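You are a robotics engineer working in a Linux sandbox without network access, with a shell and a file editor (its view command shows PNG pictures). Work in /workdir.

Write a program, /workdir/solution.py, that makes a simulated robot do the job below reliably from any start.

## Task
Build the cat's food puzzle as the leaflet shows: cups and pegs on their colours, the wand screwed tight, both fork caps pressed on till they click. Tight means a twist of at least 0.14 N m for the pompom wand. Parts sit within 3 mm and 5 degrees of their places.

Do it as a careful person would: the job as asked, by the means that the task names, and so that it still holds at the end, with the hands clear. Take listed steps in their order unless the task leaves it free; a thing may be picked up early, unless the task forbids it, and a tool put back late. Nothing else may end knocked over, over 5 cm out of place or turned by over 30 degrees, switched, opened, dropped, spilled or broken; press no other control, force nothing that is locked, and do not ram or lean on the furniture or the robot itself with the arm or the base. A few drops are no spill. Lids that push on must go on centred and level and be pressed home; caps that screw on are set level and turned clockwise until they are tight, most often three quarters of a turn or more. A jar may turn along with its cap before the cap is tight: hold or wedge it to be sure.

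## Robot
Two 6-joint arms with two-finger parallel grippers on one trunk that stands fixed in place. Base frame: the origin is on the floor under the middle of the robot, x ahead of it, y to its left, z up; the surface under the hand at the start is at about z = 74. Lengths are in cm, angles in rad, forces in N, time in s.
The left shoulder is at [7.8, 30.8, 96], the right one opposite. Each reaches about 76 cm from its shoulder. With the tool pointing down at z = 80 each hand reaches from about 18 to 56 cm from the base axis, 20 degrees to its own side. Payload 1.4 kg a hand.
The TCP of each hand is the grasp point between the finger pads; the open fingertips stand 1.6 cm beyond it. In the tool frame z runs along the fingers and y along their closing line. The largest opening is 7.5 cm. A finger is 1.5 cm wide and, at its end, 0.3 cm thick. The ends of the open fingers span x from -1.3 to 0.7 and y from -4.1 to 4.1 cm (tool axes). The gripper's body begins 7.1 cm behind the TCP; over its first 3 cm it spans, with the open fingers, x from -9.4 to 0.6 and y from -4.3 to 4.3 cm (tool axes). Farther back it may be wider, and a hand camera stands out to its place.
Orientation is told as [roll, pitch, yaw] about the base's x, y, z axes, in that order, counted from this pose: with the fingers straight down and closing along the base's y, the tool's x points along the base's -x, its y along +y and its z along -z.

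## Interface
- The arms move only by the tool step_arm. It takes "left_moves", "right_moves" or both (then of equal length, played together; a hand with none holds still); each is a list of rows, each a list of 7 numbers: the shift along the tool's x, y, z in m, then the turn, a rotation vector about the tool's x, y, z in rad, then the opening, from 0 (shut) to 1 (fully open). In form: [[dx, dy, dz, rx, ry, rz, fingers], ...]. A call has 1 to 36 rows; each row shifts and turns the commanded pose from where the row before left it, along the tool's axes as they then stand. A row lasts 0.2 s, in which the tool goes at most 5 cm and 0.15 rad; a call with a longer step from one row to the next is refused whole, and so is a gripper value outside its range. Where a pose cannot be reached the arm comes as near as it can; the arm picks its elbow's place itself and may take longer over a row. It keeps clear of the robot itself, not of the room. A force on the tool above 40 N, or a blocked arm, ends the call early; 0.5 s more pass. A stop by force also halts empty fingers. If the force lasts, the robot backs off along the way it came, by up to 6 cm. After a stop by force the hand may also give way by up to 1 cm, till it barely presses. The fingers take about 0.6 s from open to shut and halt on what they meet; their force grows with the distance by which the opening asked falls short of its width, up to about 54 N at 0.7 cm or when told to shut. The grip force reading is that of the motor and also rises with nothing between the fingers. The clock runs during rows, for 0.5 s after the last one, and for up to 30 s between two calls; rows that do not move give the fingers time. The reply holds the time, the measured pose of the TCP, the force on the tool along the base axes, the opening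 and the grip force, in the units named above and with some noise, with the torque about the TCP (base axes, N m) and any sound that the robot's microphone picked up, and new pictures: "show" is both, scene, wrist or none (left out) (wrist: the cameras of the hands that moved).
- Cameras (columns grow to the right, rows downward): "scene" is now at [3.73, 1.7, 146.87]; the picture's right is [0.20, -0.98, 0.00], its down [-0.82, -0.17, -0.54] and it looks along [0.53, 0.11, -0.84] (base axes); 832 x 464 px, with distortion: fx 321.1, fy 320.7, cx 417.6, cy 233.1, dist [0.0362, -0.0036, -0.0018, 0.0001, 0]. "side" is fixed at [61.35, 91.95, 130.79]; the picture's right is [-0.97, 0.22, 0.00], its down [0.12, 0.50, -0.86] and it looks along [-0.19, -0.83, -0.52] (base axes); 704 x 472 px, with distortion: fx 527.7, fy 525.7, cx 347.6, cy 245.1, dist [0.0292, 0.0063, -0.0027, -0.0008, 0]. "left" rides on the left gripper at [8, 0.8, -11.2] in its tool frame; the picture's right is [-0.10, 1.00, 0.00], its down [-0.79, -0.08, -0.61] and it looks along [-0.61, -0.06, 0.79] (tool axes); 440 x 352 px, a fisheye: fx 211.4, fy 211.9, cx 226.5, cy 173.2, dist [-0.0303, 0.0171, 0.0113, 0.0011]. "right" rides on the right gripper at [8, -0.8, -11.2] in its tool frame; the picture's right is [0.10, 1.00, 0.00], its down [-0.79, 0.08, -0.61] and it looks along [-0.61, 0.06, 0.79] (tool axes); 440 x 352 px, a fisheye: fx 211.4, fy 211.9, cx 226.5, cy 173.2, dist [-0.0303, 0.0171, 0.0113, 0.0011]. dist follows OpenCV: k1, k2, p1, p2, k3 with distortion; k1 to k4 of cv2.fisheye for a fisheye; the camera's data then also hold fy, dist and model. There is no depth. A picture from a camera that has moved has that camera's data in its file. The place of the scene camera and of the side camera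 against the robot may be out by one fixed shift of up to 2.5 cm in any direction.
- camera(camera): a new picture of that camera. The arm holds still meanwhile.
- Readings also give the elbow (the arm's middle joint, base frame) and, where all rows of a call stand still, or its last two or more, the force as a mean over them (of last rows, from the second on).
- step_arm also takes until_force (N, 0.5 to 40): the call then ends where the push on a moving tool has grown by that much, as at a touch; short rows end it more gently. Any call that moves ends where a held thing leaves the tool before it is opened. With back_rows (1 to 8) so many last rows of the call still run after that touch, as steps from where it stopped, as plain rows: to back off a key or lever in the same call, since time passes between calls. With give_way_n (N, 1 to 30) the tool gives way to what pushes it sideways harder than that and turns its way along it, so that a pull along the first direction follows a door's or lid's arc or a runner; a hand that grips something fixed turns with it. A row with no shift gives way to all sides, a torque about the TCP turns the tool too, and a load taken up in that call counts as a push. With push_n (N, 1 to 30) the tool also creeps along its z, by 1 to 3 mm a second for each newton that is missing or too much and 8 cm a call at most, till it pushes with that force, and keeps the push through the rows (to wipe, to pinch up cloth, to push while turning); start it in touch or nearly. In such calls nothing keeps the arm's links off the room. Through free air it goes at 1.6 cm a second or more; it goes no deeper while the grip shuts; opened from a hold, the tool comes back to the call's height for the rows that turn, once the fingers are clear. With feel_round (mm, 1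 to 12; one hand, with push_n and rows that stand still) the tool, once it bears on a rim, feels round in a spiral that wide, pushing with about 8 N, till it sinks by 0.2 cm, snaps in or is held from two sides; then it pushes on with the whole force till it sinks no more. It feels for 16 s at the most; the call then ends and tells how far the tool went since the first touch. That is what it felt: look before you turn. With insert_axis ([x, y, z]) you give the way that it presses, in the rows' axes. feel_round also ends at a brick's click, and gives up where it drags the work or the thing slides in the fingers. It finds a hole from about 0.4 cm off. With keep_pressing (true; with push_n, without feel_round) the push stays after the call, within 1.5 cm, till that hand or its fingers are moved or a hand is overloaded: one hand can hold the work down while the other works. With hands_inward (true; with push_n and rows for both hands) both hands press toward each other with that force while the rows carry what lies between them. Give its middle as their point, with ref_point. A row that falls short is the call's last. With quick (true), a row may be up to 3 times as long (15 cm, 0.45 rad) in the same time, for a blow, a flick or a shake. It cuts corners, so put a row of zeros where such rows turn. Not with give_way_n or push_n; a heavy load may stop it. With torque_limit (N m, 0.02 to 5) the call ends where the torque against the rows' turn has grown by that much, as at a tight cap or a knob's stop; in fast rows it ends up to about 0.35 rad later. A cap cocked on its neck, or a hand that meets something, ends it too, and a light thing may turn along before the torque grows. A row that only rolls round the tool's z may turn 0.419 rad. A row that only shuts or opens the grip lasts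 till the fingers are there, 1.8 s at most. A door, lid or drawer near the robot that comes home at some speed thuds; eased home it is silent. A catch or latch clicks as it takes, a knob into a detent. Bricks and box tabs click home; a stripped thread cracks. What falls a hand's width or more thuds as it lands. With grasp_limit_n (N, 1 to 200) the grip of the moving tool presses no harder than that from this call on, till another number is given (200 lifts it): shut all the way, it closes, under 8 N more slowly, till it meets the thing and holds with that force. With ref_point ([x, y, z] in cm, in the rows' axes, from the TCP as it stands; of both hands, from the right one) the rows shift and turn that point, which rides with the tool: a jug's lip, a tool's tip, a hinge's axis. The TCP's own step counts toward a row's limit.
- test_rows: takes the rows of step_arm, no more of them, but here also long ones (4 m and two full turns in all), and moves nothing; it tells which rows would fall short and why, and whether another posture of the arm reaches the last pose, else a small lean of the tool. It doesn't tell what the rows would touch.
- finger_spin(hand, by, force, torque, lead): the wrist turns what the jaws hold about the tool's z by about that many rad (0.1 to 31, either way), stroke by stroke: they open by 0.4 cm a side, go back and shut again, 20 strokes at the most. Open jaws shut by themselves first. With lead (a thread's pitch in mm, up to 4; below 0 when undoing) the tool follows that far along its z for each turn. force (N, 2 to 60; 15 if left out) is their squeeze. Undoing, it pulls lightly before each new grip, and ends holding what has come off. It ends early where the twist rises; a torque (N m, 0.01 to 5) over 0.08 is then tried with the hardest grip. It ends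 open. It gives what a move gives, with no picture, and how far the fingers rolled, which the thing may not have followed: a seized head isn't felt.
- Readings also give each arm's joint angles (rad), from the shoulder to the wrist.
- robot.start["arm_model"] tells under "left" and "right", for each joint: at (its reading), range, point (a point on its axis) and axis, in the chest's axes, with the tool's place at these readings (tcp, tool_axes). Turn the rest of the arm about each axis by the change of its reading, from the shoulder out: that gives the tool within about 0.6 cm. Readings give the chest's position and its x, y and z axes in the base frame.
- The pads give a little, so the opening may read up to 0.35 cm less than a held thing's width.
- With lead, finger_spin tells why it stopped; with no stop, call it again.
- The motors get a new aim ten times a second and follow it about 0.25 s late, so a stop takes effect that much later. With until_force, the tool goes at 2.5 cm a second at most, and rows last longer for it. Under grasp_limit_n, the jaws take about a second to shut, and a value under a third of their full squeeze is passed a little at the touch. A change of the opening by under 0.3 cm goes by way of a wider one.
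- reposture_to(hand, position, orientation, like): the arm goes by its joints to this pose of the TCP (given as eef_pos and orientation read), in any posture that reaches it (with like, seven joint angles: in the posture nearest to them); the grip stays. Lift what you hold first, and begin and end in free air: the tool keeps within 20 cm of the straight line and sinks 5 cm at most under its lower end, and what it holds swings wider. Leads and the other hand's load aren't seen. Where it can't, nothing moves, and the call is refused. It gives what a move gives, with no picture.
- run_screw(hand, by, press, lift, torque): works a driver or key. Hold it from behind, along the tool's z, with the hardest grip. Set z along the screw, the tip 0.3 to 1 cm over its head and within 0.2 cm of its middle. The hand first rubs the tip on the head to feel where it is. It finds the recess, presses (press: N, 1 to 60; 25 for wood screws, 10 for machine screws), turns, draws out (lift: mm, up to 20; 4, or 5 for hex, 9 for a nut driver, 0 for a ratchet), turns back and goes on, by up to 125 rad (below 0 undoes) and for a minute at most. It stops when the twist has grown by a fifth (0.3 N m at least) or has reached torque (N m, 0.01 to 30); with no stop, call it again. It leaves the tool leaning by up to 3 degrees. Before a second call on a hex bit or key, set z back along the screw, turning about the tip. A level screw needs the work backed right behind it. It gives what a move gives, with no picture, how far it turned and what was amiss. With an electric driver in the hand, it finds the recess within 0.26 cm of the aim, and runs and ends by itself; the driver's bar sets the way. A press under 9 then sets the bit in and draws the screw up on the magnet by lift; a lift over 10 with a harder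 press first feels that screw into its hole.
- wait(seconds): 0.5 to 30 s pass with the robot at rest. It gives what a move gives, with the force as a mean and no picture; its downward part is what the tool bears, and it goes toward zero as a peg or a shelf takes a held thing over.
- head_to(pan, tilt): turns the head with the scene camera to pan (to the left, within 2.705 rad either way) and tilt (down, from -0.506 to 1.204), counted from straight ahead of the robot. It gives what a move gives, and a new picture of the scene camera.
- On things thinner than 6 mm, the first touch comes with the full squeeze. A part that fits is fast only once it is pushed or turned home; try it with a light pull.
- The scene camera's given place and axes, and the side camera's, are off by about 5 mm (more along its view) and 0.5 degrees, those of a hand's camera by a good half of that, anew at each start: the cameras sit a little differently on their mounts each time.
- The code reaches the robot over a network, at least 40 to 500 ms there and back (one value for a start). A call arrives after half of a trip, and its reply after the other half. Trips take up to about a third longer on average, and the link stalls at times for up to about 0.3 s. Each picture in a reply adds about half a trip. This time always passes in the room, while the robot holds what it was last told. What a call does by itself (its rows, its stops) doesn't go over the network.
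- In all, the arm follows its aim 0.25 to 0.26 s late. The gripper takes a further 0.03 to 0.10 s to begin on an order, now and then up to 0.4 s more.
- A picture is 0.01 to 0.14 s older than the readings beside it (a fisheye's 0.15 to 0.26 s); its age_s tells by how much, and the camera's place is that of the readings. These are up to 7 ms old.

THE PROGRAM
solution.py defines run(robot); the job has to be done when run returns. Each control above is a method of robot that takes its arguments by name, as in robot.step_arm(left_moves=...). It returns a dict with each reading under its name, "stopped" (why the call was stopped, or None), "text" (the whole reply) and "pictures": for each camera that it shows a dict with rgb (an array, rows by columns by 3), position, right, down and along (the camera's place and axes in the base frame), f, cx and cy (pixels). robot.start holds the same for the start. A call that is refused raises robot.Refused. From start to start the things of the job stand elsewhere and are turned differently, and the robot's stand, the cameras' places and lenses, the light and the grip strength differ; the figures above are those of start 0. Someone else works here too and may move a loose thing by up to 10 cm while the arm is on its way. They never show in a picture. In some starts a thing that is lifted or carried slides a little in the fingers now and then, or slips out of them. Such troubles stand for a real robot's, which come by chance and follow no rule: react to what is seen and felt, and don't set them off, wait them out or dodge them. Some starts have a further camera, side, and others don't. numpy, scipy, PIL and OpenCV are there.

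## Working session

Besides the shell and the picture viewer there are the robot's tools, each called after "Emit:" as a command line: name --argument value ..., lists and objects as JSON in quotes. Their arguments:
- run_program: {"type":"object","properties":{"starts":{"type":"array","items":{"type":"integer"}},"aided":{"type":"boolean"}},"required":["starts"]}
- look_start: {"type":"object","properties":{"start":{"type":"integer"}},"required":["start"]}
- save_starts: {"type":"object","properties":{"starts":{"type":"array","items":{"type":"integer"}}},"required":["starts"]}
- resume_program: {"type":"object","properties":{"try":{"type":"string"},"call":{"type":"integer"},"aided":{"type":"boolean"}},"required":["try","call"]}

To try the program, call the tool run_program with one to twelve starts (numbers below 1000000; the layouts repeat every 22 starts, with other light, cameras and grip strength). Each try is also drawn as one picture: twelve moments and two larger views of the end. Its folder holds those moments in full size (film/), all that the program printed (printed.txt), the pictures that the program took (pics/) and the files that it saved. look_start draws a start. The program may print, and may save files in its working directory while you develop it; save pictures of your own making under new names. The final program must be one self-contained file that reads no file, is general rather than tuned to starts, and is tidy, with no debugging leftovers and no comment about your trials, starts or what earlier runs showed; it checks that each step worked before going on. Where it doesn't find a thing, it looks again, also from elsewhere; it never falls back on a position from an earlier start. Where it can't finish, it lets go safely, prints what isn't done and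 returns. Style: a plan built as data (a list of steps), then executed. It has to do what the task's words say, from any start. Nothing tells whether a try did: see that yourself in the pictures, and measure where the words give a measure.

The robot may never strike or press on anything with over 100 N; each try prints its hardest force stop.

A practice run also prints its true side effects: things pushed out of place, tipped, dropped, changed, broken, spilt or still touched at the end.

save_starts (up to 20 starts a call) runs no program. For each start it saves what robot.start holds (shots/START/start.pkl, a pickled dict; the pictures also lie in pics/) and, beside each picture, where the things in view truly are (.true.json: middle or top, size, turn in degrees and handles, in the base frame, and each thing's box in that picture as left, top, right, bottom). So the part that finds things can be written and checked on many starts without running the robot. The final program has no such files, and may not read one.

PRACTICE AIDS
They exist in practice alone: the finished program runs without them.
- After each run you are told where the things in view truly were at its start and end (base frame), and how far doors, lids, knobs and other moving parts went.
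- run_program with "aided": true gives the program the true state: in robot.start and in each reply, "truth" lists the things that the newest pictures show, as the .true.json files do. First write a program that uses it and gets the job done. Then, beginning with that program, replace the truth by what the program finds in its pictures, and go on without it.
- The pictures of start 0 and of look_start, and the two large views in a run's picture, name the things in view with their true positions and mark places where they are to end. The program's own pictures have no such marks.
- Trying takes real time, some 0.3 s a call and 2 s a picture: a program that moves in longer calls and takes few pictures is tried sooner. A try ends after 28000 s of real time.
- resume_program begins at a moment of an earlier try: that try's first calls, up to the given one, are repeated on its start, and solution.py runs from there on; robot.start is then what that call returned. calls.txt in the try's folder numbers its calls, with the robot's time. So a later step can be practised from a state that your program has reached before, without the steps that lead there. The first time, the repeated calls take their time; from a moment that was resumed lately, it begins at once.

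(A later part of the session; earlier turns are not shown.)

```bash
cd /workdir && cat src/d_world.py; cat src/a_geometry.py; cat dev/lib.py; cat dev/traces.py; cat dev/hook.py
```

```text
# ----------------------------------------------------------------------------- what is known


def sagged(q, errors):
    """True joint angles from read ones: each joint has an offset, and four of them give under the arm's weight."""
    forearm = q[1] + q[2] - math.pi / 2
    hand = math.cos(forearm + q[3]) * math.sin(q[4])
    load = [0, math.sin(q[1]) + 0.8 * math.cos(forearm) + 0.3 * hand, math.cos(forearm) + 0.4 * hand, hand,
            math.sin(forearm + q[3]) * math.cos(q[4]), 0]
    return q + errors[:6] + load * np.r_[0, errors[6:10], 0]


def slopes(function, x):
    """The twists of a pose for a unit change of each of its arguments."""
    here = function(x)
    return np.array([between(here, function(x + 1e-4 * e)) for e in np.eye(len(x))]).T / 1e-4


def level_freedom(shift, turn, lift=0.001):
    return np.diag([0, 0, turn, shift, shift, lift])[:, 2:]


@dataclass
class Finding:
    """An estimate, with the camera's pose, and how many points of an outline bear it out, of those that should show."""
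    good: int
    shown: int
    x: np.ndarray
    cov: np.ndarray
    camera: np.ndarray

    @property
    def share(self):
        return self.good / max(self.shown, 1)


class World:
    """The things on the table, and one joint estimate of the errors of arms and cameras and of the places of board and holder."""

    SLOTS = {"left": slice(0, 16), "right": slice(16, 32), "head": slice(32, 38), "board": slice(38, 41), "holder": slice(41, 44)}

    def __init__(self):
        arm = [0.04] * 6 + [0.015] * 4 + [0.004] * 3 + [0.25] * 3
        self.x = np.zeros(44)
        self.cov = np.diag(np.r_[arm, arm, [0.01] * 3, [1.5] * 3, [0.1, 3, 3] * 2] ** 2)
        self.board, self.holder = Thing("board", SHAPES["board"], "wood"), Thing("holder", SHAPES["holder"], "dark")
        self.leaflet = Thing("leaflet", SHAPES["leaflet"], "paper")
        self.parts, self.last_seen = [], {}

    @property
    def bases(self):
        return [t for t in (self.board, self.holder) if t.T is not None]

    def things(self, without=()):
        return [t for t in (self.board, self.holder, self.leaflet, *self.parts) if t.T is not None and t not in without]

    def obstacles(self, without=()):
        """What a hand must keep clear of. A lost part may still be where it was last, until it has been looked for."""
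        return self.things(without) + [ghost for part, ghost in self.last_seen.items() if part.T is None and ghost.vague] + [TRUNK]

    def arrange(self):
        for base in self.bases:
            yaw, x, y = self.x[self.SLOTS[base.kind]]
            base.T = at(x, y, TABLE, yaw)
        for part in self.parts:
            if part.carrier is not None and part.carrier.T is not None:
                part.T = part.carrier.T @ part.local

    def loosen(self, base, shift, turn, T=None):
        """Allows for the board or the holder having moved by about so much, or to about T."""
        slot = self.SLOTS[base.kind]
        self.cov[slot, slot] += np.diag([turn, shift, shift]) ** 2
        if T is not None:
            self.x[slot], base.T = (heading(T), T[0, 3], T[1, 3]), T
            self.arrange()

    def lose(self, part, T, fell=False):
        """Notes that a part is no longer at the pose T, and has to be looked for."""
        self.last_seen[part], part.fitted = Thing(part.kind, part.shape, part.colour, T, not fell, fitted=part.fitted), None
        part.put(None)

    def errors(self, source, x=None):
        return (self.x if x is None else x)[self.SLOTS[source]]

    def weigh(self, view, camera, wobble, anchors, search=False, slack=0.0):
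        """What the edges of the anchors in a picture would make of the estimate. The first anchor may have moved by slack.

        camera gives the picture's pose from the estimate, and wobble is the covariance of what a single picture adds to it."""
        x0, n, things = self.x.copy(), len(self.x), self.things()
        cov = block_diag(self.cov, wobble)
        if slack:
            cov[(self.SLOTS[anchors[0].kind],) * 2] += np.diag([slack / 16, slack, slack]) ** 2
        moves_camera = np.c_[slopes(camera, x0), np.eye(6)]

        def place(z):
            self.x = x0 + z[:n]
            self.arrange()
            view.T = nudged(camera(self.x), z[n:])
            return z

        def moves(thing):
            """The twist of a thing against the camera, about the camera, for a change of each unknown."""
            twists = -moves_camera
            if thing.kind in self.SLOTS:
                twists[2:5, self.SLOTS[thing.kind]] += np.eye(3)
                twists[3:, self.SLOTS[thing.kind].start] += np.cross(UP, view.eye - thing.T[:3, 3])
            return twists

        z = place(np.zeros(n + 6))
        if search:
            line = outline(view, anchors[0], things)
            M = moves(line.thing)
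            spread = np.linalg.cholesky(M @ cov @ M.T)
            z = place(cov @ M.T @ np.linalg.solve(spread.T, seek([line], view.eye, spread)[0]))
        prior = H = np.linalg.inv(cov)
        for reach in (5, 3, 2):
            lines = [match(outline(view, t, things), reach) for t in anchors]
            for _ in range(3):
                H, g = prior.copy(), prior @ z
                for line in lines:
                    if line.found.sum() > 8:
                        J, w = levers(line, view.eye) @ moves(line.thing), trust(line, reach)
                        H += J.T @ (J * w[:, None])
                        g += J.T @ (w * line.misses())
                z = place(z - np.linalg.solve(H, g))
        finding = Finding(int(lines[0].agreeing().sum()), len(lines[0].points), self.x, np.linalg.inv(H)[:n, :n], view.T)
        place(np.zeros(n + 6))
        return finding

    def adopt(self, view, finding):
        """Takes over a finding if its picture bears it out; returns whether it does."""
        if finding.share > 0.35:
            self.x, self.cov, view.T = finding.x, finding.cov, finding.camera
            self.arrange()
        return finding.share > 0.35


"""Builds the cat's food puzzle with two arms, a head camera and two hand cameras.

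Lengths are in cm and angles in rad. A pose is a 4 x 4 matrix in the base frame.
"""
import contextlib
import copy
import functools
import itertools
import math
from dataclasses import dataclass

import cv2
import numpy as np
from scipy.linalg import block_diag
from scipy.ndimage import gaussian_filter1d
from scipy.spatial import ConvexHull
from scipy.spatial.transform import Rotation

# ----------------------------------------------------------------------------- geometry

DEG = math.pi / 180
UP = np.array([0.0, 0.0, 1.0])
DOWN = np.diag([-1.0, 1.0, -1.0])


def rot(v):
    return cv2.Rodrigues(np.asarray(v, float))[0]


def rotvec(R):
    return Rotation.from_matrix(R).as_rotvec()


def rx(a):
    return rot([a, 0, 0])


def ry(a):
    return rot([0, a, 0])


def rz(a):
    return rot([0, 0, a])


def pose(R=None, p=(0, 0, 0)):
    T = np.eye(4)
    if R is not None:
        T[:3, :3] = R
    T[:3, 3] = p
    return T


def at(x, y, z, yaw=0.0):
    return pose(rz(yaw), (x, y, z))


def inv(T):
    return pose(T[:3, :3].T, -T[:3, :3].T @ T[:3, 3])


def apply(T, points):
    return np.asarray(points, float) @ T[:3, :3].T + T[:3, 3]


def shifted(T, d):
    return pose(T[:3, :3], T[:3, 3] + d)


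def raised(T, h):
    return shifted(T, h * UP)


def nudged(T, twist):
    """T turned about its own origin by twist[:3] and shifted by twist[3:], both in base axes."""
    return pose(rot(twist[:3]) @ T[:3, :3], T[:3, 3] + twist[3:])


def between(A, B):
    """The twist that nudges A to B."""
    return np.r_[rotvec(B[:3, :3] @ A[:3, :3].T), B[:3, 3] - A[:3, 3]]


def turned(T, v, about):
    R = rot(v)
    return pose(R @ T[:3, :3], about + R @ (T[:3, 3] - about))


def norm(v):
    return float(np.linalg.norm(v))


def unit(v):
    return v / (np.linalg.norm(v, axis=-1, keepdims=True) + 1e-12)


def wrap(a):
    return (a + math.pi) % (2 * math.pi) - math.pi


def heading(T):
    return math.atan2(T[1, 0], T[0, 0])


def angle(u, v):
    return math.acos(np.clip(unit(u) @ unit(v), -1, 1))


def aligning(u, v):
    """The rotation vector that takes direction u to v."""
    return unit(np.cross(u, v)) * angle(u, v)


def tool_axes(yaw, tilt=0.0):
    """Fingers closing level, pointing down and leaning by tilt toward the heading yaw."""
    return rz(yaw) @ ry(-tilt) @ DOWN


# ----------------------------------------------------------------------------- kinematics

SIDE = {"left": 1.0, "right": -1.0}
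OTHER = {"left": "right", "right": "left"}
JOINT_RANGE = np.array([[-2.58, 3.01], [-1.53, 2.05], [0.515, 3.05], [-1.535, 1.535], [0.035, 3.1], [-2.059, 2.059]])
UPPER_ARM, FOREARM, FOREARM_BEND = 26.4, math.hypot(24.5, 6.0), math.atan2(6.0, 24.5)
FLANGE = np.array([[0, 0, 1], [0, 1, 0], [-1, 0, 0.0]])


def arm_base(side):
    return np.array([6.0, 30.0 * SIDE[side], 96.0])


def forward(side, q):
    """The tool's pose at these joint angles, and the places of the elbow and the wrist."""
    s = SIDE[side]
    R = rz(-s * q[0])
    elbow = arm_base(side) + R @ [2, 0, 0] + R @ ry(q[1]) @ [0, 0, UPPER_ARM]
    R = R @ ry(q[1] + q[2] - math.pi / 2)
    wrist = elbow + R @ [24.5, 0, 6.0]
    R = R @ ry(q[3])
    hand = wrist + R @ [7.4, 0, 0]
    R = R @ rz(s * (q[4] - math.pi / 2)) @ rx(-s * q[5])
    return pose(R @ FLANGE, hand + R @ [16.63, 0, -4.4]), elbow, wrist


def joints(side, T):
    """Joint angles for one tool pose or a stack of them, and the reach to spare in cm."""
    s = SIDE[side]
    y, z = T[..., :3, 1], T[..., :3, 2]
    w = T[..., :3, 3] - 4.4 * T[..., :3, 0] - 16.63 * z - arm_base(side)
    swing = np.arctan2(w[..., 1], w[..., 0])
    c, n = np.cos(swing), np.sin(swing)
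    aside = np.arcsin(np.clip(c * z[..., 1] - n * z[..., 0], -1, 1))
    pitch = np.arctan2(-z[..., 2], c * z[..., 0] + n * z[..., 1])
    out = np.hypot(w[..., 0], w[..., 1]) - 2 - 7.4 * np.cos(pitch)
    high = w[..., 2] + 7.4 * np.sin(pitch)
    span = np.hypot(out, high)
    bend = np.arccos(np.clip((span**2 - UPPER_ARM**2 - FOREARM**2) / (2 * UPPER_ARM * FOREARM), -1, 1))
    shoulder = np.arctan2(out, high) - np.arctan2(FOREARM * np.sin(bend), UPPER_ARM + FOREARM * np.cos(bend))
    elbow = bend + FOREARM_BEND
    y_out, y_side = c * y[..., 0] + n * y[..., 1], c * y[..., 1] - n * y[..., 0]
    y_along = np.cos(pitch) * y_out - np.sin(pitch) * y[..., 2]
    roll = np.arctan2(np.sin(pitch) * y_out + np.cos(pitch) * y[..., 2], np.cos(aside) * y_side - np.sin(aside) * y_along)
    q = np.stack([-s * swing, shoulder, elbow, pitch - shoulder - elbow + math.pi / 2, math.pi / 2 + s * aside, -s * roll], -1)
    return q, UPPER_ARM + FOREARM - span


def room(side, T, offsets):
    """How far inside the arm's range a pose lies, in cm; a joint's degree counts as a quarter of a cm."""
    q, spare = joints(side, T)
    inside = np.minimum(q - np.maximum(offsets, 0) - JOINT_RANGE[:, 0], JOINT_RANGE[:, 1] - q + np.minimum(offsets, 0)).min(-1)
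    return np.minimum(spare, inside / DEG / 4)


import os,sys; os.environ["OMP_NUM_THREADS"]=os.environ["OPENBLAS_NUM_THREADS"]="1"; sys.path.insert(0,"/workdir")
import glob,json
exec(''.join(open(f).read() for f in sorted(glob.glob('/workdir/src/[a-j]_*.py'))))
exec(open('/workdir/dev/hook.py').read())
def say(*a): print(*a)
class Fake:
    start=None; Refused=KeyError
def state(f):
    c=restore(Fake(),open(f,'rb').read()); ST['cell']=c
    for a in c.arms.values(): a.picture=None; a.watched=getattr(a,'watched',False); a.parking=pose(tool_axes(45*DEG*SIDE[a.side]),(22,50*SIDE[a.side],99)); a.partner=c.arms['left' if a.side=='right' else 'right']
    return c
def views(f):
    out=[]
    for d in pickle.load(open(f[:-4]+'.views','rb')):
        v=View.__new__(View); v.__dict__=d; v.image=v.rgb.astype(np.float32); v.tones=tone(cv2.GaussianBlur(v.image,(0,0),0.9)).astype(np.float32)
        v.hands=[Thing('robot',ROBOT[i],'robot',T,True) for T,i in v.hands]; out.append(v)
    return out
def picture(f):
    j=json.load(open(f[:-4]+'.json')); j['rgb']=cv2.imread(f)[...,::-1].copy(); return View(j)
def tile(ims,cols,f='/workdir/v/a.png'):
    h=max(i.shape[0] for i in ims); w=max(i.shape[1] for i in ims)
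    ims=[cv2.copyMakeBorder(i,0,h-i.shape[0],0,w-i.shape[1],0) for i in ims]
    while len(ims)%cols: ims.append(ims[0]*0)
    cv2.imwrite(f,np.vstack([np.hstack(ims[i:i+cols]) for i in range(0,len(ims),cols)])[...,::-1])
def _nc(cell,*a): dump(cell,'st'); ST['c0']=time.process_time()
trace('next_carry',_nc,lambda r,cell,*a:'none' if r[2] is None else '%s %s at %s %s %s -> %s (%.0fs cpu; total cpu %.0f wall %.0f)'%(r[1].colour,r[1].kind,ps(r[1].T),r[2].side,gname(r[2].grasp)+' HANDED'*r[2].handed,sname(r[2].seat),time.process_time()-ST['c0'],time.process_time()-ST['cpu'],time.time()-ST['wall']))
trace('carry_out',lambda c,s:'======== '+s.name)
trace('bring_board_near',lambda c:dump(c,'st'))
trace('best_drag',None,lambda r,w,j:'stay' if r is None else '%s %s'%(r[0],tw(between(r[2][0],r[2][-1]))))
trace('drag_board',None,lambda r,c,s,p,way:'miss '+tw(between(way[-1],c.world.board.T)))
MAXT=40
def _rec(c,t,*a):
    ST['tr']=ST.get('tr',0)+1
    if ST['tr']>MAXT: raise TimeoutError('too many troubles')
    return '!!!! %s: %s'%(type(t).__name__,t)
trace('recover',_rec)
_print=print
def print(*a,**k):
    if a and a[0]=='trouble:': say('print',*a)
    else: _print(*a,**k)
trace('find_base',None,lambda r,v,b,p:'%s %.2f %s'%(b.kind,r[0],ps(r[1])))
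trace('find_standing',None,lambda r,v,p,*a,**k:'%s %s %.2f %s'%(p.colour,p.kind,r[0],ps(r[1])))
def _fm(r,c,v,w): overlay([v],c.world.things(),None,'head',0,2); return '\n'+layout(c.world)
trace('find_missing',None,_fm,Cell)
trace('search',lambda c,p,v,e:p.kind,lambda r,c,p,v,e:ps(p.T),Cell)
trace('examine',lambda c,p,pt:str(pt),lambda r,*a:'%.2f %s'%(r[0],ps(r[1])),Cell)
def _ff0(vs,pts,p,th): keep(vs,'ff'); pickle.dump((pts,ST['cell'].world.parts.index(p)),open('lk/%04d.ff'%ST['n'],'wb')); ST['c1']=time.process_time()
def _ff(r,vs,pts,p,th): overlay(vs,[Thing(p.kind,p.shape,p.colour,r[1])],pts[-1],'fallen_'+p.kind); return 'cpu %.0f'%(time.process_time()-ST['c1'])
trace('find_fallen',_ff0,_ff)
trace('hand_over',lambda w,g,s:g.side,lambda r,w,g,s:status(g.partner,'handed'))
trace('best_meeting',None,lambda r,w,p,s,h,se:None if len(h)>1 else '%.1f %s'%(r[0],r[2] and ps(r[2].T)+gname(r[2].grasp)))
trace('shed',lambda *a:'')
trace('inspect',lambda c:'',None,Cell)
def _look(v,a,base=None,search=False): return '%s good %d bias %s'%(a.side[0],v.good,tw(a.bias))
trace('look',None,_look,Arm)
_vi=View.__init__
def _vi2(s,*a,**k): _vi(s,*a,**k); ST['view']=s
View.__init__=_vi2
_lk=Arm.look
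def _lk2(a,*x,**k):
    try: return _lk(a,*x,**k)
    except Trouble as t:
        say('LOOKFAIL',a.side,t); v=ST['view']; keep([v],'fail'); overlay([v],a.world.bases,None,'lookfail',0,2); raise
Arm.look=_lk2
def keep(vs,tag):
    dump(ST['cell'],'lk'); import copy; out=[]
    for v in vs:
        v=copy.copy(v); v.image=v.tones=None; v.hands=[(h.T,[i for i,s in enumerate(ROBOT) if s is h.shape][0]) for h in v.hands]; out.append(v.__dict__)
    pickle.dump(out,open('lk/%04d.views'%ST['n'],'wb'))
def _lal(r,a,vs,**k): overlay(vs,[a.held]+a.world.bases,a.held.middle,'load_'+a.held.kind,70); return '%s moved %s'%(' '.join('%.0f/%d'%support([v],a.held,a.world.things()) for v in vs),tw(between(vs[0].tool@ST['grip'],vs[0].tool@a.grip)))
trace('look_at_load',lambda a,vs,**k:(ST.update(grip=a.grip),keep(vs,'load'))[0],_lal,Arm)
def _sp0(w,v,p): ST['was']=p.T; keep([v],'spot')
def _sp(r,w,v,p): overlay([v],[p],p.middle,'spot_'+p.kind); return '%.2f moved %s'%(shown_well([v],p,w.things()),tw(between(ST['was'],p.T)))
trace('spot',_sp0,_sp)
def _aw(r,a,pts,*x):
    if not a.watched: return 'NONE'
    s=pts[:3,3]-apply(a.partner.where(),LENS); return 'far %.0f along %.2f cpu %.1f'%(norm(s),abs(unit(s)@a.where()[:3,1]),time.process_time()-ST['c1'])
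trace('ask_to_watch',lambda *a:ST.update(c1=time.process_time()),_aw,Arm)
trace('pick',lambda c,p,l:p.kind,lambda r,c,p,l:status(c.arms[l.side],'picked'))
trace('reach_in',None,lambda r,a,T,h:'miss %s'%tw(between(T,a.where())))
trace('hover',None,lambda r,a,*x:_rel(a))
def _rel(a):
    s,t=ST.get('seat',(None,None))
    if s is None or a.held is None: return ''
    m=between(s.T@t,a.load()); R=s.T[:3,:3]; return tw(np.r_[R.T@m[:3],R.T@m[3:]])
def _seat(a,s,t,*x):
    ST['seat']=(s,t); T=s.T@t@inv(a.grip); v=s.T[:3,:3].T@(T@a.camera)[:3,2]
    return 'tilt %.0f view %.2f %.2f room %.1f gap %.1f'%(math.acos(-T[2,2])/DEG,v[0],v[1],a.room(T),clearance(a.balls(T,False),a.obstacles()))
trace('bear',None,lambda r,a,*x,**k:status(a,'bear '+_rel(a)),Arm)
trace('hook_in',lambda a,s,t,h:'pull %s'%h.pull[:2])
for _n in('sink_straight','rub_in','feel_in'): trace(_n,None,lambda r,a,*x:'%s F%.0f'%(_rel(a),a.force[2]))
trace('sits_home',None,lambda r,a,*x:'%s %s'%(r,_rel(a)))
trace('find_mouth',None,lambda r,*a:ps(r))
def _st(r,w,vs,p): keep(vs,'left'); overlay(vs,[p],p.middle,'left_'+p.kind); s,T=best_pose(vs,p,w.things(),[p.T],np.diag([.04,.04,.04,.2,.2,.2]),300); return '%s %.2f off %s'%(r,s,'' if T is None else tw(between(p.T,T)))
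trace('still_there',None,_st)
trace('tighten',lambda a,f,i:'idle %.2f'%i,lambda r,*a:r)
for _n in('press_in','clip_on','set_down'): trace(_n,lambda *a,**k:(ST.update(fresh=True),_seat(*a))[1])
for _n in('screw_on','let_go'): trace(_n,lambda *a,**k:'')
def _mv(r,a,*p,**k):
    if k.get('pace') in(0.27,0.5): status(a,'dn '+_rel(a))
    elif VERBOSE or 'torque_limit' in k or k.get('opening')==0 or k.get('still')==3 and 'grasp_limit_n' in k: status(a,'mv')
VERBOSE=False
def _se0(a,T,*x): ST['se']=[]
def _se(r,a,T,*x):
    if r>0.35: return 'off %.2f room %.1f '%(r,a.room(a.target()))+' '.join(ST['se'])
trace('settle',_se0,_se,Arm)
_note=Arm.note
def _nt(a,r):
    _note(a,r)
    if 'se' in ST and len(ST['se'])<6 and hasattr(a,'aim'): ST['se'].append('| %s F%s'%(((a.aim-a.told)[:3,3]*10).round(),a.force.round()))
Arm.note=_nt
trace('move',None,_mv,Arm)
_run=run
def run(robot):
    robot=Spy(robot); made=[]
    if BLOB:
        cell=restore(robot,base64.b64decode(BLOB)); G_['Cell'].__new__=lambda *a:cell; Cell.__init__=lambda *a:None; Cell.survey=lambda s:None
        if any(p.fitted for p in cell.world.parts): G_['bring_board_near']=lambda c:None
    init=Cell.__init__
    def spy_init(s,r): init(s,r); made.append(s); ST['cell']=s
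    Cell.__init__=spy_init
    if ONLY: 
        co=carry_out; G_['carry_out']=lambda c,s:co(c,s) if s.name in ONLY else None
    try: _run(robot)
    except Exception: say(traceback.format_exc()); print(traceback.format_exc()[-130:])
    say('END cpu %.0f wall %.0f\n'%(time.process_time()-ST['cpu'],time.time()-ST['wall'])+layout(made[0].world)); dump(made[0],'st')
# ======== DEV HOOK
import pickle,time,base64,zlib,traceback,os,io
np.set_printoptions(precision=2,suppress=True,linewidth=200)
G_=globals(); ST={'n':0,'t':0,'depth':0,'cpu':time.process_time(),'wall':time.time()}; BLOB=None; ONLY=None; CAP=4800
ROBOT=[*FINGERS.values(),*KNUCKLES.values(),PALM,WRIST,LIMB]
def say(*a):
    with open('say.txt','a') as f: print('%4d %4.0fs'%(ST['n'],ST['t']),' '*ST['depth'],*a,file=f)
def tw(t): return '[%s]d [%s]mm'%(' '.join('%.1f'%x for x in t[:3]/DEG),' '.join('%.1f'%x for x in t[3:]*10))
def ps(T): return 'None' if T is None else '(%.1f %.1f %.1f y%.0f l%.0f)'%(*T[:3,3],heading(T)/DEG,math.acos(np.clip(T[2,2],-1,1))/DEG)
class Spy:
    def __init__(s,robot): s.r=robot; s.start=robot.start; s.Refused=robot.Refused
    def __getattr__(s,name):
        def call(**kw):
            if time.time()-ST['wall']>CAP: raise TimeoutError('wall cap')
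            try: r=getattr(s.r,name)(**kw)
            except s.Refused as e: say('REFUSED',name,e); raise
            ST['n']+=1; ST['t']=r.get('time_s',ST['t'])
            odd=[l for l in r.get('text','').split('\n') if l and not any(k in l for k in ('time_s','_eef_pos','_orientation','_force:','mean force','_wrist_torque','_grip_width','_joint angles','_elbow','joints allow','chest ','head pan','stops so far','every row is'))]
            if odd: say('~',name,*[o[:230] for o in odd])
            return r
        return call
def draw(view,things,centre,r=70,scale=3,among=None):
    im=cv2.resize(view.rgb,None,fx=scale,fy=scale,interpolation=cv2.INTER_CUBIC)
    for t in things:
        if t.T is None: continue
        l=match(outline(view,t,among or things),2)
        if not len(l.points): continue
        for p,o in zip(view.project(apply(t.T,l.points)),l.agreeing()): cv2.circle(im,(int(round(((p[0]+.5)*scale-.5)*8)),int(round(((p[1]+.5)*scale-.5)*8))),8,(0,255,0) if o else (255,0,255),-1,cv2.LINE_AA,3)
    if r:
        im=cv2.copyMakeBorder(im,900,900,900,900,0); x,y=(np.clip(view.project(centre),0,view.size)*scale+900).astype(int); im=im[y-r*scale:y+r*scale,x-r*scale:x+r*scale]
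    return np.ascontiguousarray(im[::-1,::-1] if view.fisheye else im)
def overlay(views,things,centre,name,r=70,scale=3):
    name='%04d_%s'%(ST['n'],name.replace(' ','_'))
    im=np.hstack([draw(v,things,centre,r,scale,ST['cell'].world.things()) for v in views])
    cv2.putText(im,name,(3,14),0,0.5,(255,255,0)); os.makedirs('o',exist_ok=True); cv2.imwrite('o/%s.jpg'%name,im[...,::-1])
def status(arm,tag=''):
    r=arm.reply; s=arm.side
    say(tag,'lag',arm.lag()*10,'F',r[s+'_force'],'Tq',r[s+'_wrist_torque'],'w',arm.width,r[s+'_finger_force'],'STOP' if r['stopped'] else '')
def consts():
    C={('c',k):v for k,v in G_.items() if isinstance(v,type) and k in('Cell','World','Arm','Thing','Seat','Leg','Grasp','Place','Hook','Meeting')}
    C.update({('s',k):v for k,v in SHAPES.items()}); C.update({('g',k,i):g for k,v in GRASPS.items() for i,g in enumerate(v)})
    C.update({('r',k,i):g for k,v in RESCUES.items() for i,g in enumerate(v)})
    C.update({('p',i,j):p for i,s in enumerate(PLAN) for j,p in enumerate(s.places)}); return C
def dump(cell,name):
    C={id(v):k for k,v in consts().items()}; C[id(cell.robot)]=('robot',)
    for a in cell.arms.values(): C[id(a.reply)]=('reply',)
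    for a in cell.arms.values():
        if a.picture is not None: C[id(a.picture)]=('none',)
    class P(pickle.Pickler):
        def persistent_id(s,o): return C.get(id(o))
    os.makedirs(name,exist_ok=True)
    with open(name+'/%04d.pkl'%ST['n'],'wb') as f: P(f).dump((ST['n'],cell))
def restore(robot,blob):
    C=consts(); C['robot',]=robot; C['reply',]=robot.start; C['none',]=None
    class U(pickle.Unpickler):
        def persistent_load(s,k): return C.get(k)
    ST['n'],cell=U(io.BytesIO(blob)).load(); return cell
def trace(name,before=None,after=None,owner=None):
    f=G_[name] if owner is None else getattr(owner,name)
    def g(*a,**k):
        if before: 
            m=before(*a,**k)
            if m is not None: say(name,m)
        ST['depth']+=1
        try: r=f(*a,**k)
        finally: ST['depth']-=1
        if after:
            m=after(r,*a,**k)
            if m is not None: say('=',name,m)
        return r
    if owner is None:
        G_[name]=g
        for s in PLAN:
            if s.fasten is f: s.fasten=g
    else: setattr(owner,name,g)
def gname(g): 
    k,i=next(((k,v.index(g)) for k,v in [*GRASPS.items(),*RESCUES.items()] if g in v),(0,-1)); return 'g%d t%.0f w%.1f'%(i,math.acos(-g.G[2,2])/DEG,g.width)
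def sname(s): return 'SHED' if s is None else '%s%s'%('table' if s.carrier is None else s.carrier.kind,ps(s.local))
def layout(w): return '\n'.join('      %s %s %s %s'%(t.kind,t.colour,ps(t.T),'F' if t.fitted else '' if t.carrier is None else t.carrier.kind) for t in [w.board,w.holder,w.leaflet]+w.parts)
```

```bash
cd /workdir && cat dev/feas.py; (timeout 1500 python3 dev/fake.py 18 0 1 > /tmp/fake18.txt 2>&1 &) ; cat dev/fake.py | head -120
```

```text
exec(open('/workdir/dev/lib.py').read())
import sys
def sim(c,steps=None):
    w=c.world; out=[]
    for step in PLAN:
        if steps and step.name not in steps: continue
        for _ in range(12):
            places=open_places(w,step)
            if not places: break
            t0=time.process_time(); place,part,leg=next_carry(c,places); dt=time.process_time()-t0
            if leg is None:
                place=places[0]; part=next(p for p in w.parts if place.takes(p) and not p.fitted)
                out.append('NONE(%s %s)'%(part.kind,ps(part.T))); part.put(w.board.T@place.local,w.board); part.fitted=place; continue
            if leg.seat is None: out.append('SHED'); leg.seat=Seat(standing(part.kind,*free_spots(w,part)[0][0]))
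            ob=w.obstacles(without=[part]); cs=[Choice(w,leg.side,part.kind,s,[leg.grasp],ob).best()[0] for s in (Seat(part.T),leg.seat)]
            if leg.grasp.slack>.9 or leg.grasp.play==1.0:
                a=c.arms[leg.side]; a.held=part; a.grip=inv(leg.grasp.G); a.width=leg.grasp.width; d=destination(w,a,[leg.seat]) or destination(w,a,resting_places(w,part)); a.held=None
                out.append('MAKESHIFT:%s'%(d and sname(d[0]))); leg.seat=d[0] if d else Seat(standing(part.kind,*free_spots(w,part)[0][0]))
            part.put(leg.seat.T,leg.seat.carrier)
            done=leg.seat.local is place.local
            if done: part.fitted=place
            out.append(part.kind[0]+part.kind[-1]+leg.side[0].upper()+('' if done else '>')+('H' if leg.handed else '')+('(%.0f)'%dt if dt>6 else '')+('[%.0f,%.0f]'%tuple(cs) if max(cs)>3.6 else ''))
    return out
if __name__=='__main__':
  for L in eval(sys.argv[1]):
    f='/workdir/dev/L/%04d.pkl'%L
    if not os.path.exists(f): continue
    c=state(f); w=c.world; t0=time.process_time(); dr=[]
    jobs=[(place.kind,place.seats(w.board)) for step in PLAN for place in step.places if place.kind!="lid"]
    for _ in range(3):
        drag=best_drag(w,jobs)
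        if drag is None: break
        dr.append(tw(between(drag[2][0],drag[2][-1]))); w.loosen(w.board,0,0,drag[2][-1])
    t1=time.process_time(); out=sim(c)
    print(L,'drag %.0fs'%(t1-t0),dr,'cpu %.0f'%(time.process_time()-t1),' '.join(out),flush=True)
# kinematic stand-in robot for logic tests: python3 dev/fake.py LAYOUT SLIP_PROB SEED [statements]
exec(open('/workdir/dev/lib.py').read()); import sys,shutil
L,SLIP,SEED=int(sys.argv[1]),float(sys.argv[2]),int(sys.argv[3]); rng=np.random.default_rng(SEED)
W=state('/workdir/dev/L/%04d.pkl'%L).world
D='/workdir/runs/f_start%d'%L; shutil.rmtree(D,ignore_errors=True); os.makedirs(D); os.chdir(D)
exec(open('/workdir/dev/hook.py').read()); exec(open('/workdir/dev/traces.py').read()); CAP=1e9
src=open('/workdir/dev/fall.py').read(); exec(src[src.index('def rest'):src.index('for kind in sys')])
J={k:json.load(open(sorted(glob.glob('/workdir/runs/028_start17/pics/*_%s.json'%k))[1])) for k in('left','right','scene')}
RAYS={}
def ground(p):
    P=apply(p.T,p.shape.corners); z=np.full(len(P),TABLE)
    for b,top in((W.board,BOARD_TOP),(W.holder,HOLDER_TOP)): z[b.shape.distance(apply(inv(b.T),P*(1,1,0)+(0,0,TABLE+.5)))<0]=TABLE+top
    return (P[:,2]-z).min()
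def seat_of(p):
    S=[W.board.T@pl.local for s in PLAN for pl in s.places if pl.kind.replace('short','tall')==p.kind.replace('short','tall')]+[W.holder.T@T for T in HOLDER_PLACES.get(p.kind.replace('short','tall'),())]
    return next((T for T in S if norm((T-p.T)[:2,3])<(1.2 if p.kind=='cap' else .3) and p.T[2,2]>(.3 if p.kind=='drum' else .9) and p.T[2,3]<T[2,3]+2.5),None)
class Bot:
    Refused=KeyError
    def __init__(s):
        s.aim={k:pose(DOWN,(25,45*v,98)) for k,v in SIDE.items()}; s.T=dict(s.aim); s.w={k:7.5 for k in SIDE}; s.held={k:None for k in SIDE}; s.f={k:0 for k in SIDE}; s.t=0; s.turn=0; s.snap=set()
        s.start=s.reply(['left','right'])
    def pic(s,k):
        j=dict(J[k]); size=(464,832) if k=='scene' else (352,440)
        if k!='scene':
            C=s.T[k]@pose(rot(rotvec(np.array([[-.1*SIDE[k],1,0],[-.79,-.08*SIDE[k],-.61],[-.61,-.06*SIDE[k],.79]]).T)),LENS+(0,.8*SIDE[k],0)); j.update(position=C[:3,3],right=C[:3,0],down=C[:3,1],along=C[:3,2])
        j['rgb']=np.zeros(size+(3,),np.uint8); v=View(j)
        if k not in RAYS: RAYS[k]=v.rays(np.mgrid[:size[0],:size[1]][::-1].reshape(2,-1).T)@v.T[:3,:3]
        hands=[t for h in SIDE for t in gripper(s.T[h],s.w[h])[:2 if h==k else 5]]
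        c=cast(v.eye,RAYS[k]@v.T[:3,:3].T,W.things()+hands)[2].reshape(size+(3,))
        j['rgb']=np.uint8(np.clip(cv2.GaussianBlur(c,(0,0),.7)+rng.normal(0,2,c.shape),0,255)); return j
    def reply(s,show=(),**k):
        r=dict(time_s=s.t,stopped=None,text='',pictures={c:s.pic(c) for c in show})
        for h in SIDE: r.update({h+'_eef_pos':s.T[h][:3,3],h+'_orientation':Rotation.from_matrix(s.T[h][:3,:3]@DOWN).as_euler('xyz'),h+'_joint angles':np.insert(joints(h,s.T[h])[0],2,0),h+'_grip_width':s.w[h],h+'_force':[0,0,s.f[h]],h+'_wrist_torque':[0,0,float(.3*(s.turn>4))],h+'_finger_force':0})
        r.update(k); return r
    def release(s,h,fell=False):
        p=s.held[h][0]; s.held[h]=None
        if any(x and x[0] is p for x in s.held.values()): return
        T=None if fell else seat_of(p)
        if p.kind=='wand' and T is None: s.turn=0
        if T is not None: p.T=T; return
        if fell or not upright(p.T): p.T=rest(p.kind,Rotation.random(random_state=rng).as_matrix() if fell else p.T[:3,:3],p.middle[:2]+fell*rng.normal(0,4,2))
        p.T=raised(p.T,-ground(p))
        if fell: say('### FELL',p.kind,ps(p.T))
    def step_arm(s,show='none',left_moves=None,right_moves=None,**o):
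        h='left' if left_moves else 'right'; k={}; worst=(9,'')
        for r in left_moves or right_moves:
            assert norm(r[:3])<=.05 and norm(r[3:6])<=.15 and 0<=r[6]<=1
            was=s.T[h]; s.aim[h]=s.aim[h]@pose(rot(r[3:6]),np.array(r[:3])*100); s.T[h]=s.aim[h]; s.t+=.2; s.f[h]=0
            if s.held[h] and r[6]*7.5>s.w[h]: s.release(h)
            if s.held[h]:
                p,G=s.held[h]; T=seat_of(p); T=T if T is not None and (p.T-T)[2,3]<1.15 else None; p.T=s.T[h]@G; T=seat_of(p) if T is None else T; gap=ground(p) if T is None else (p.T-T)[2,3]-.3*(p.kind=='wand' and s.turn==0)
                if gap<0:
                    Jq=slopes(lambda q:forward(h,q)[0],joints(h,s.T[h])[0]); lev=(p.T-s.T[h])[:3,3]; give=Jq@(Jq.T@np.r_[np.cross(lev,UP),UP]/STIFFNESS)
                    s.f[h]=float(-gap/(give[5]+np.cross(give[:3],lev)[2])); s.T[h]=nudged(s.T[h],give*s.f[h]); p.T=s.T[h]@G
                if T is not None and (p.T-T)[2,3]<(.5 if p.kind in('cap','wand','lid') else 1): s.T[h]=shifted(s.T[h],(T-p.T)[:3,3]*(1,1,0)); p.T=s.T[h]@G
                if T is not None and p.kind=='cap' and s.f[h]>6: k['heard']='snap'
                if T is not None and p.kind=='wand' and 'torque_limit' in o: s.turn-=between(was,s.T[h])[2]
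                if gap>4 and norm(r[:3])>.01 and rng.random()<SLIP: s.release(h,True)
            if not s.held[h]:
                if r[6]*7.5<s.w[h]-.05:
                    g=np.mgrid[-1.5:.61:.3,-s.w[h]/2:s.w[h]/2:.05,-1:1.5:.3].reshape(3,-1).T
                    for p in W.parts+[W.board]:
                        y=g[p.shape.distance(apply(inv(p.T)@s.T[h],g))<0,1]
                        if len(y) and np.ptp(y)>r[6]*7.5 and p is not W.board: s.w[h]=np.ptp(y); p.T=shifted(p.T,-s.T[h][:3,1]*(y.max()+y.min())/2); s.held[h]=(p,inv(s.T[h])@p.T); break
                if not s.held[h]: s.w[h]=r[6]*7.5
            B=placed(hand_balls(h,round(s.w[h],1)),s.T[h])
            worst=min([worst]+[(clearance(B,[t],1),t.kind) for t in W.things([x[0] for x in s.held.values() if x])+whole_hand(s.T[OTHER[h]],s.w[OTHER[h]],0) if norm(t.middle-s.T[h][:3,3])<t.shape.radius+25])
        if worst[0]<-.25: say('### HIT %.2f %s'%worst,h)
        s.t+=.5; return s.reply([h] if show=='wrist' else [],**k)
    def test_rows(s,**k): return {'text':''}
    def head_to(s,**k): return s.reply(['scene'])
    def reposture_to(s,**k): s.aim[k['hand']]=s.T[k['hand']]; return s.reply()
jobs=[(place.kind,place.seats(W.board)) for step in PLAN for place in step.places if place.kind!="lid"]
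drag=best_drag(W,jobs)
if drag: W.loosen(W.board,0,0,drag[2][-1])
def bring_board_near(c): pass
for x in sys.argv[4:]: exec(x)
run(Bot())
print(L,'truly off:',[(p.kind,ps(p.T)) for p in W.parts if not any(pl.takes(p) and norm((W.board.T@pl.local-p.T)[:3,3])<.3 for s in PLAN for pl in s.places)])
```

```bash
cd /workdir && ls -d runs/*start16 runs/*start82 runs/*start60 runs/*start104 runs/*start17 runs/*start83 runs/*start105; for d in runs/*start16 runs/*start82 runs/*start17 runs/*start83; do echo $d $(tail -1 $d/printed.txt | cut -c1-80); done; cat src/b_shapes.py | sed -n 60,223p
```

```text
runs/026_start16
runs/026_start17
runs/028_start17
runs/037_start82
runs/037_start83
runs/038_start104
runs/038_start105
runs/039_start104
runs/026_start16 not done: wand, caps, pegs, fences, cups, lids
runs/037_start82
runs/026_start17 not done: pegs
runs/028_start17 not done: pegs, cups, lids
runs/037_start83 not done: pegs

def lathe(profile, colour=None, n=32, T=np.eye(4)):
    return Solid(apply(T, [(*p, z) for r, z in profile for p in circle(r, n)]), colour)


def slab(profile, half, colour=None):
    return Solid([(x, y, z) for y, z in profile for x in (-half, half)], colour)


def ball(r, z, colour):
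    corners = [(*p, z + r * math.sin(a)) for a in np.linspace(-1.4, 1.4, 9) for p in circle(r * math.cos(a), 12)]
    return Solid(corners, colour, ball=True)


def border(corners, z, inside, outside):
    """Points along a level, anticlockwise outline, each with its tangent, its normal and the colour on either side."""
    rows = []
    for a, b in zip(corners, np.roll(corners, -1, 0)):
        n, t = max(1, round(norm(b - a) / 0.3)), unit(b - a)
        rows += [(*(a + (b - a) * (i + 0.5) / n), z, *t, 0, t[1], -t[0], 0, *COLOURS[inside], *COLOURS[outside]) for i in range(n)]
    return rows


def disc(x, y, r):
    n = max(12, round(r * 24))
    return circle(r / math.cos(math.pi / n), n) + (x, y)


def oblong(x, y, dx, dy):
    return np.array([(x - dx, y - dy), (x + dx, y - dy), (x + dx, y + dy), (x - dx, y + dy)])


class Shape:
    """Convex solids that make up a thing, and patches on top of the first: each an outline, its colour and the one round it, if it is sharp."""

    def __init__(self, solids, patches=()):
        self.solids, self.patches, self.top = solids, patches, solids[0].corners[:, 2].max()
        self.markings = np.reshape([row for p in patches if p[2] for row in border(p[0], self.top, *p[1:])], (-1, 15))
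        self.paint = np.zeros((640, 640, 3), np.uint8) if patches else None
        for corners, colour, _ in patches:
            cv2.fillConvexPoly(self.paint, np.int32(np.round(20 * corners + 320)), COLOURS[colour])
        self.corners = np.concatenate([s.corners for s in solids])
        self.middle = (self.corners.min(0) + self.corners.max(0)) / 2
        self.radius = np.linalg.norm(self.corners - self.middle, axis=1).max()

    def edges(self, eye, creases=False):
        parts = [np.c_[np.hstack(rim), np.zeros((len(rim[0]), 3))] for rim in (s.silhouette(eye, creases) for s in self.solids)]
        m = self.markings[self.markings[:, 2] < eye[2]]
        rows = np.concatenate(parts + [np.c_[m[:, :9], tone(m[:, 9:12]) - tone(m[:, 12:])]])
        return rows[:, :3], rows[:, 3:6], rows[:, 6:9], rows[:, 9:]

    def painted(self, points, colours):
        """The colours of points on the thing, with the patches laid over."""
        x, y = np.int32(np.clip(np.round(20 * points[:, :2] + 320), 0, 639)).T
        paint = self.paint[y, x]
        return np.where((paint.any(1) & (abs(points[:, 2] - self.top) < 0.01))[:, None], paint, colours)

    def distance(self, points):
        return np.min([s.distance(points) for s in self.solids], 0)


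@dataclass(eq=False)
class Thing:
    """Something in the room. A vague thing only hides and hinders: its shape is a rough one.

    A thing with a carrier (the board or the holder) stands at the pose local on it and moves with it.
    A hand gives it a berth of so many cm more than other things."""
    kind: str
    shape: Shape
    colour: str
    T: np.ndarray = None
    vague: bool = False
    berth: float = 0.0
    carrier: object = None
    local: np.ndarray = None
    fitted: object = None

    @property
    def middle(self):
        return apply(self.T, self.shape.middle)

    def put(self, T, carrier=None):
        self.T, self.carrier, self.local = T, carrier, None if carrier is None else inv(carrier.T) @ T


BOARD_TOP, SUNK, HOLDER_TOP = 2.4, 1.2, 1.6
STUD = (1.6, 0.2)
FORK_SLOTS = [(-13.6, 5.0), (-2.6, 5.0)]
FENCE_SLOTS = [(6.6, -4.8), (10.2, -4.8), (13.8, -4.8)]
PEG_HOLES = {"green": [(7.0, 3.6), (11.4, 3.6)], "orange": [(4.8, 8.0), (9.2, 8.0), (13.6, 8.0)]}
CUP_WELLS = {"red": (-12.2, -6.6), "yellow": (-6.2, -6.6), "blue": (-0.2, -6.6)}
HOLDER_PLACES = {
    "fence": [at(u, -5, 0.4) for u in (-9.5, -5.5, -1.5)],
    "fork": [at(u, -5, 0.4) for u in (3.5, 8.5)],
    "tall peg": [at(u, v, 0.4) for u, v in ((-9.5, 3.5), (-0.3, 3.5), (-7.2, 8), (-4.9, 3.5), (-2.6, 8))],
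    "wand": [at(7, 4.4, 0.4)],
}


def board_shape():
    patches = [patch for colour, p in CUP_WELLS.items() for patch in ((disc(*p, 2.8), colour + " ring", "wood"), (disc(*p, 2.15), "edge", None))]
    patches += [(oblong(*p, 0.51, 1.81), "hole", "wood") for p in FORK_SLOTS] + [(oblong(*p, 0.32, 4.22), "hole", "wood") for p in FENCE_SLOTS]
    for colour, holes in PEG_HOLES.items():
        for p in holes:
            patches += [(disc(*p, 1.2), colour + " ring", "wood"), (disc(*p, 0.46), "hole", "wood")]
    return Shape([box(16, 10.5, (0, BOARD_TOP), spacing=0.5)], patches)


def peg_shape(height):
    return Shape([lathe([(0.37, 0), (0.46, 0.15), (0.46, 1.25)], n=24), lathe([(0.78, 1.25), (0.78, height - 0.26), (0.54, height)])])


def finger_shape(s):
    cuts = [(1.4, -0.42, 0.25), (0.8, -1.0, 0.41), (-0.5, -2.06, 0.56), (-2.5, -3.1, 1.23), (-4.4, -5.8, 2.08)]
    rings = [[(x, s * y, z) for x in (back, 0.6) for y in (0, thick)] for z, back, thick in cuts]
    return Shape([Solid(a + b) for a, b in zip(rings, rings[1:])])


LEVEL_AXIS = pose(ry(math.pi / 2) @ rz(math.pi / 6))
SHAPES = {
    "board": board_shape(),
    "holder": Shape([box(12, 10.5, (0, HOLDER_TOP), spacing=0.4)],
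                    [(disc(*T[:2, 3], 0.5), "pit", "dark") for T in HOLDER_PLACES["tall peg"][3:]]),
    "leaflet": Shape([Solid([(x, y, z) for y in (-21, 21) for x, z in ((0, 0), (15, 26), (19, 0))], spacing=0.7)]),
    "wand": Shape([lathe([(1.32, 0), (1.32, 2.35), (1.17, 2.5)], "black"), lathe([(0.41, 2.5), (0.41, 10.3)], n=24), ball(1.36, 11.5, "pink")]),
    "fork": Shape([box(0.5, 1.8, (0, 5.55))]
                  + [slab([(s * 1.8, 5), (s * 1.8, 7.4), (s * 0.67, 7.4), (s * 0.48, 7), (s * 0.48, 5)], 0.5) for s in (-1, 1)]),
    "drum": Shape([lathe([(2.45, -4.2), (2.45, 4.2)], n=6, T=LEVEL_AXIS), lathe([(0.4, -6.25), (0.4, 6.25)], "steel", 16, LEVEL_AXIS)]),
    "cap": Shape([box(0.78, 2.08, (0, 1.5))]),
    "short peg": peg_shape(4.5),
    "tall peg": peg_shape(6.7),
    "fence": Shape([box(0.3, 4.2, (0, 3.7))]
                   + [slab([(max(y - 1.4, -4.2), 3.7), (min(y + 1.4, 4.2), 3.7), (y, 4.4)], 0.3) for y in (-4.2, -1.4, 1.4, 4.2)]),
    "cup": Shape([lathe([(1.82, 0), (2.02, 0.2), (2.05, 2.92), (1.98, 3.0)], n=48)], [(disc(0, 0, 1.78), "hollow", "black")]),
    "lid": Shape([lathe([(1.56, 0), (1.76, 0.3), (1.76, 0.7)]), lathe([(2.24, 0.7), (2.24, 1.04)], n=48),
                  lathe([(0.7, 1.04), (0.7, 2.2)], n=24), lathe([(0.7, 2.16), (0.9, 2.67), (0.7, 2.91)], n=24)]),
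}
FINGERS = {s: finger_shape(s) for s in (-1, 1)}
KNUCKLES = {s: Shape([box((-9.4, 0.7), (0, 3 * s), (-7.1, -4.3), spacing=9)]) for s in (-1, 1)}
PALM = Shape([box((-9.4, 0.7), 4.5, (-9.5, -7), spacing=9), box((-7.3, -1.5), 2.9, (-20, -9), spacing=9)])
WRIST = Shape([box((0, 10.5), 2.2, (-14.2, -10.4), spacing=9), box((-14, 0), 4, (-24, -15.5), spacing=9)])
LIMB = Shape([lathe([(4.5, -3), (4.5, 28)], n=8)])
TRUNK = Thing("trunk", Shape([box((-20, 16.5), 44, (TABLE, 85.6), spacing=9)]
                             + [lathe([(7.6, 85), (7.6, 102)], n=12, T=at(6, 30 * s, 0)) for s in (-1, 1)]), "robot", np.eye(4), True, 1.2)


def gripper(tool, width, vague=True, berth=0.0):
    """The fingers and the palm, as things that show in the hand's own camera."""
    jaws = [Thing("finger", shapes[s], "robot", tool @ at(0, s * width / 2, 0), vague or shapes is KNUCKLES, berth)
            for shapes in (FINGERS, KNUCKLES) for s in (-1, 1)]
    return jaws + [Thing("palm", PALM, "robot", tool, True, berth)]


def whole_hand(tool, width, berth):
    return gripper(tool, width, berth=berth) + [Thing("wrist", WRIST, "robot", tool, True, 1.7 * berth)]


def whole_arm(side, tool, width, berth=1.5):
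    """An arm as things that the other one has to look past and keep clear of."""
    _, elbow, wrist = forward(side, joints(side, tool)[0])
    limbs = [Thing("limb", LIMB, "robot", pose(rot(aligning(UP, end - elbow)), elbow), True, 4.0) for end in (arm_base(side), wrist)]
    return whole_hand(tool, width, berth) + limbs

ls: cannot access 'runs/*start60': No such file or directory
```

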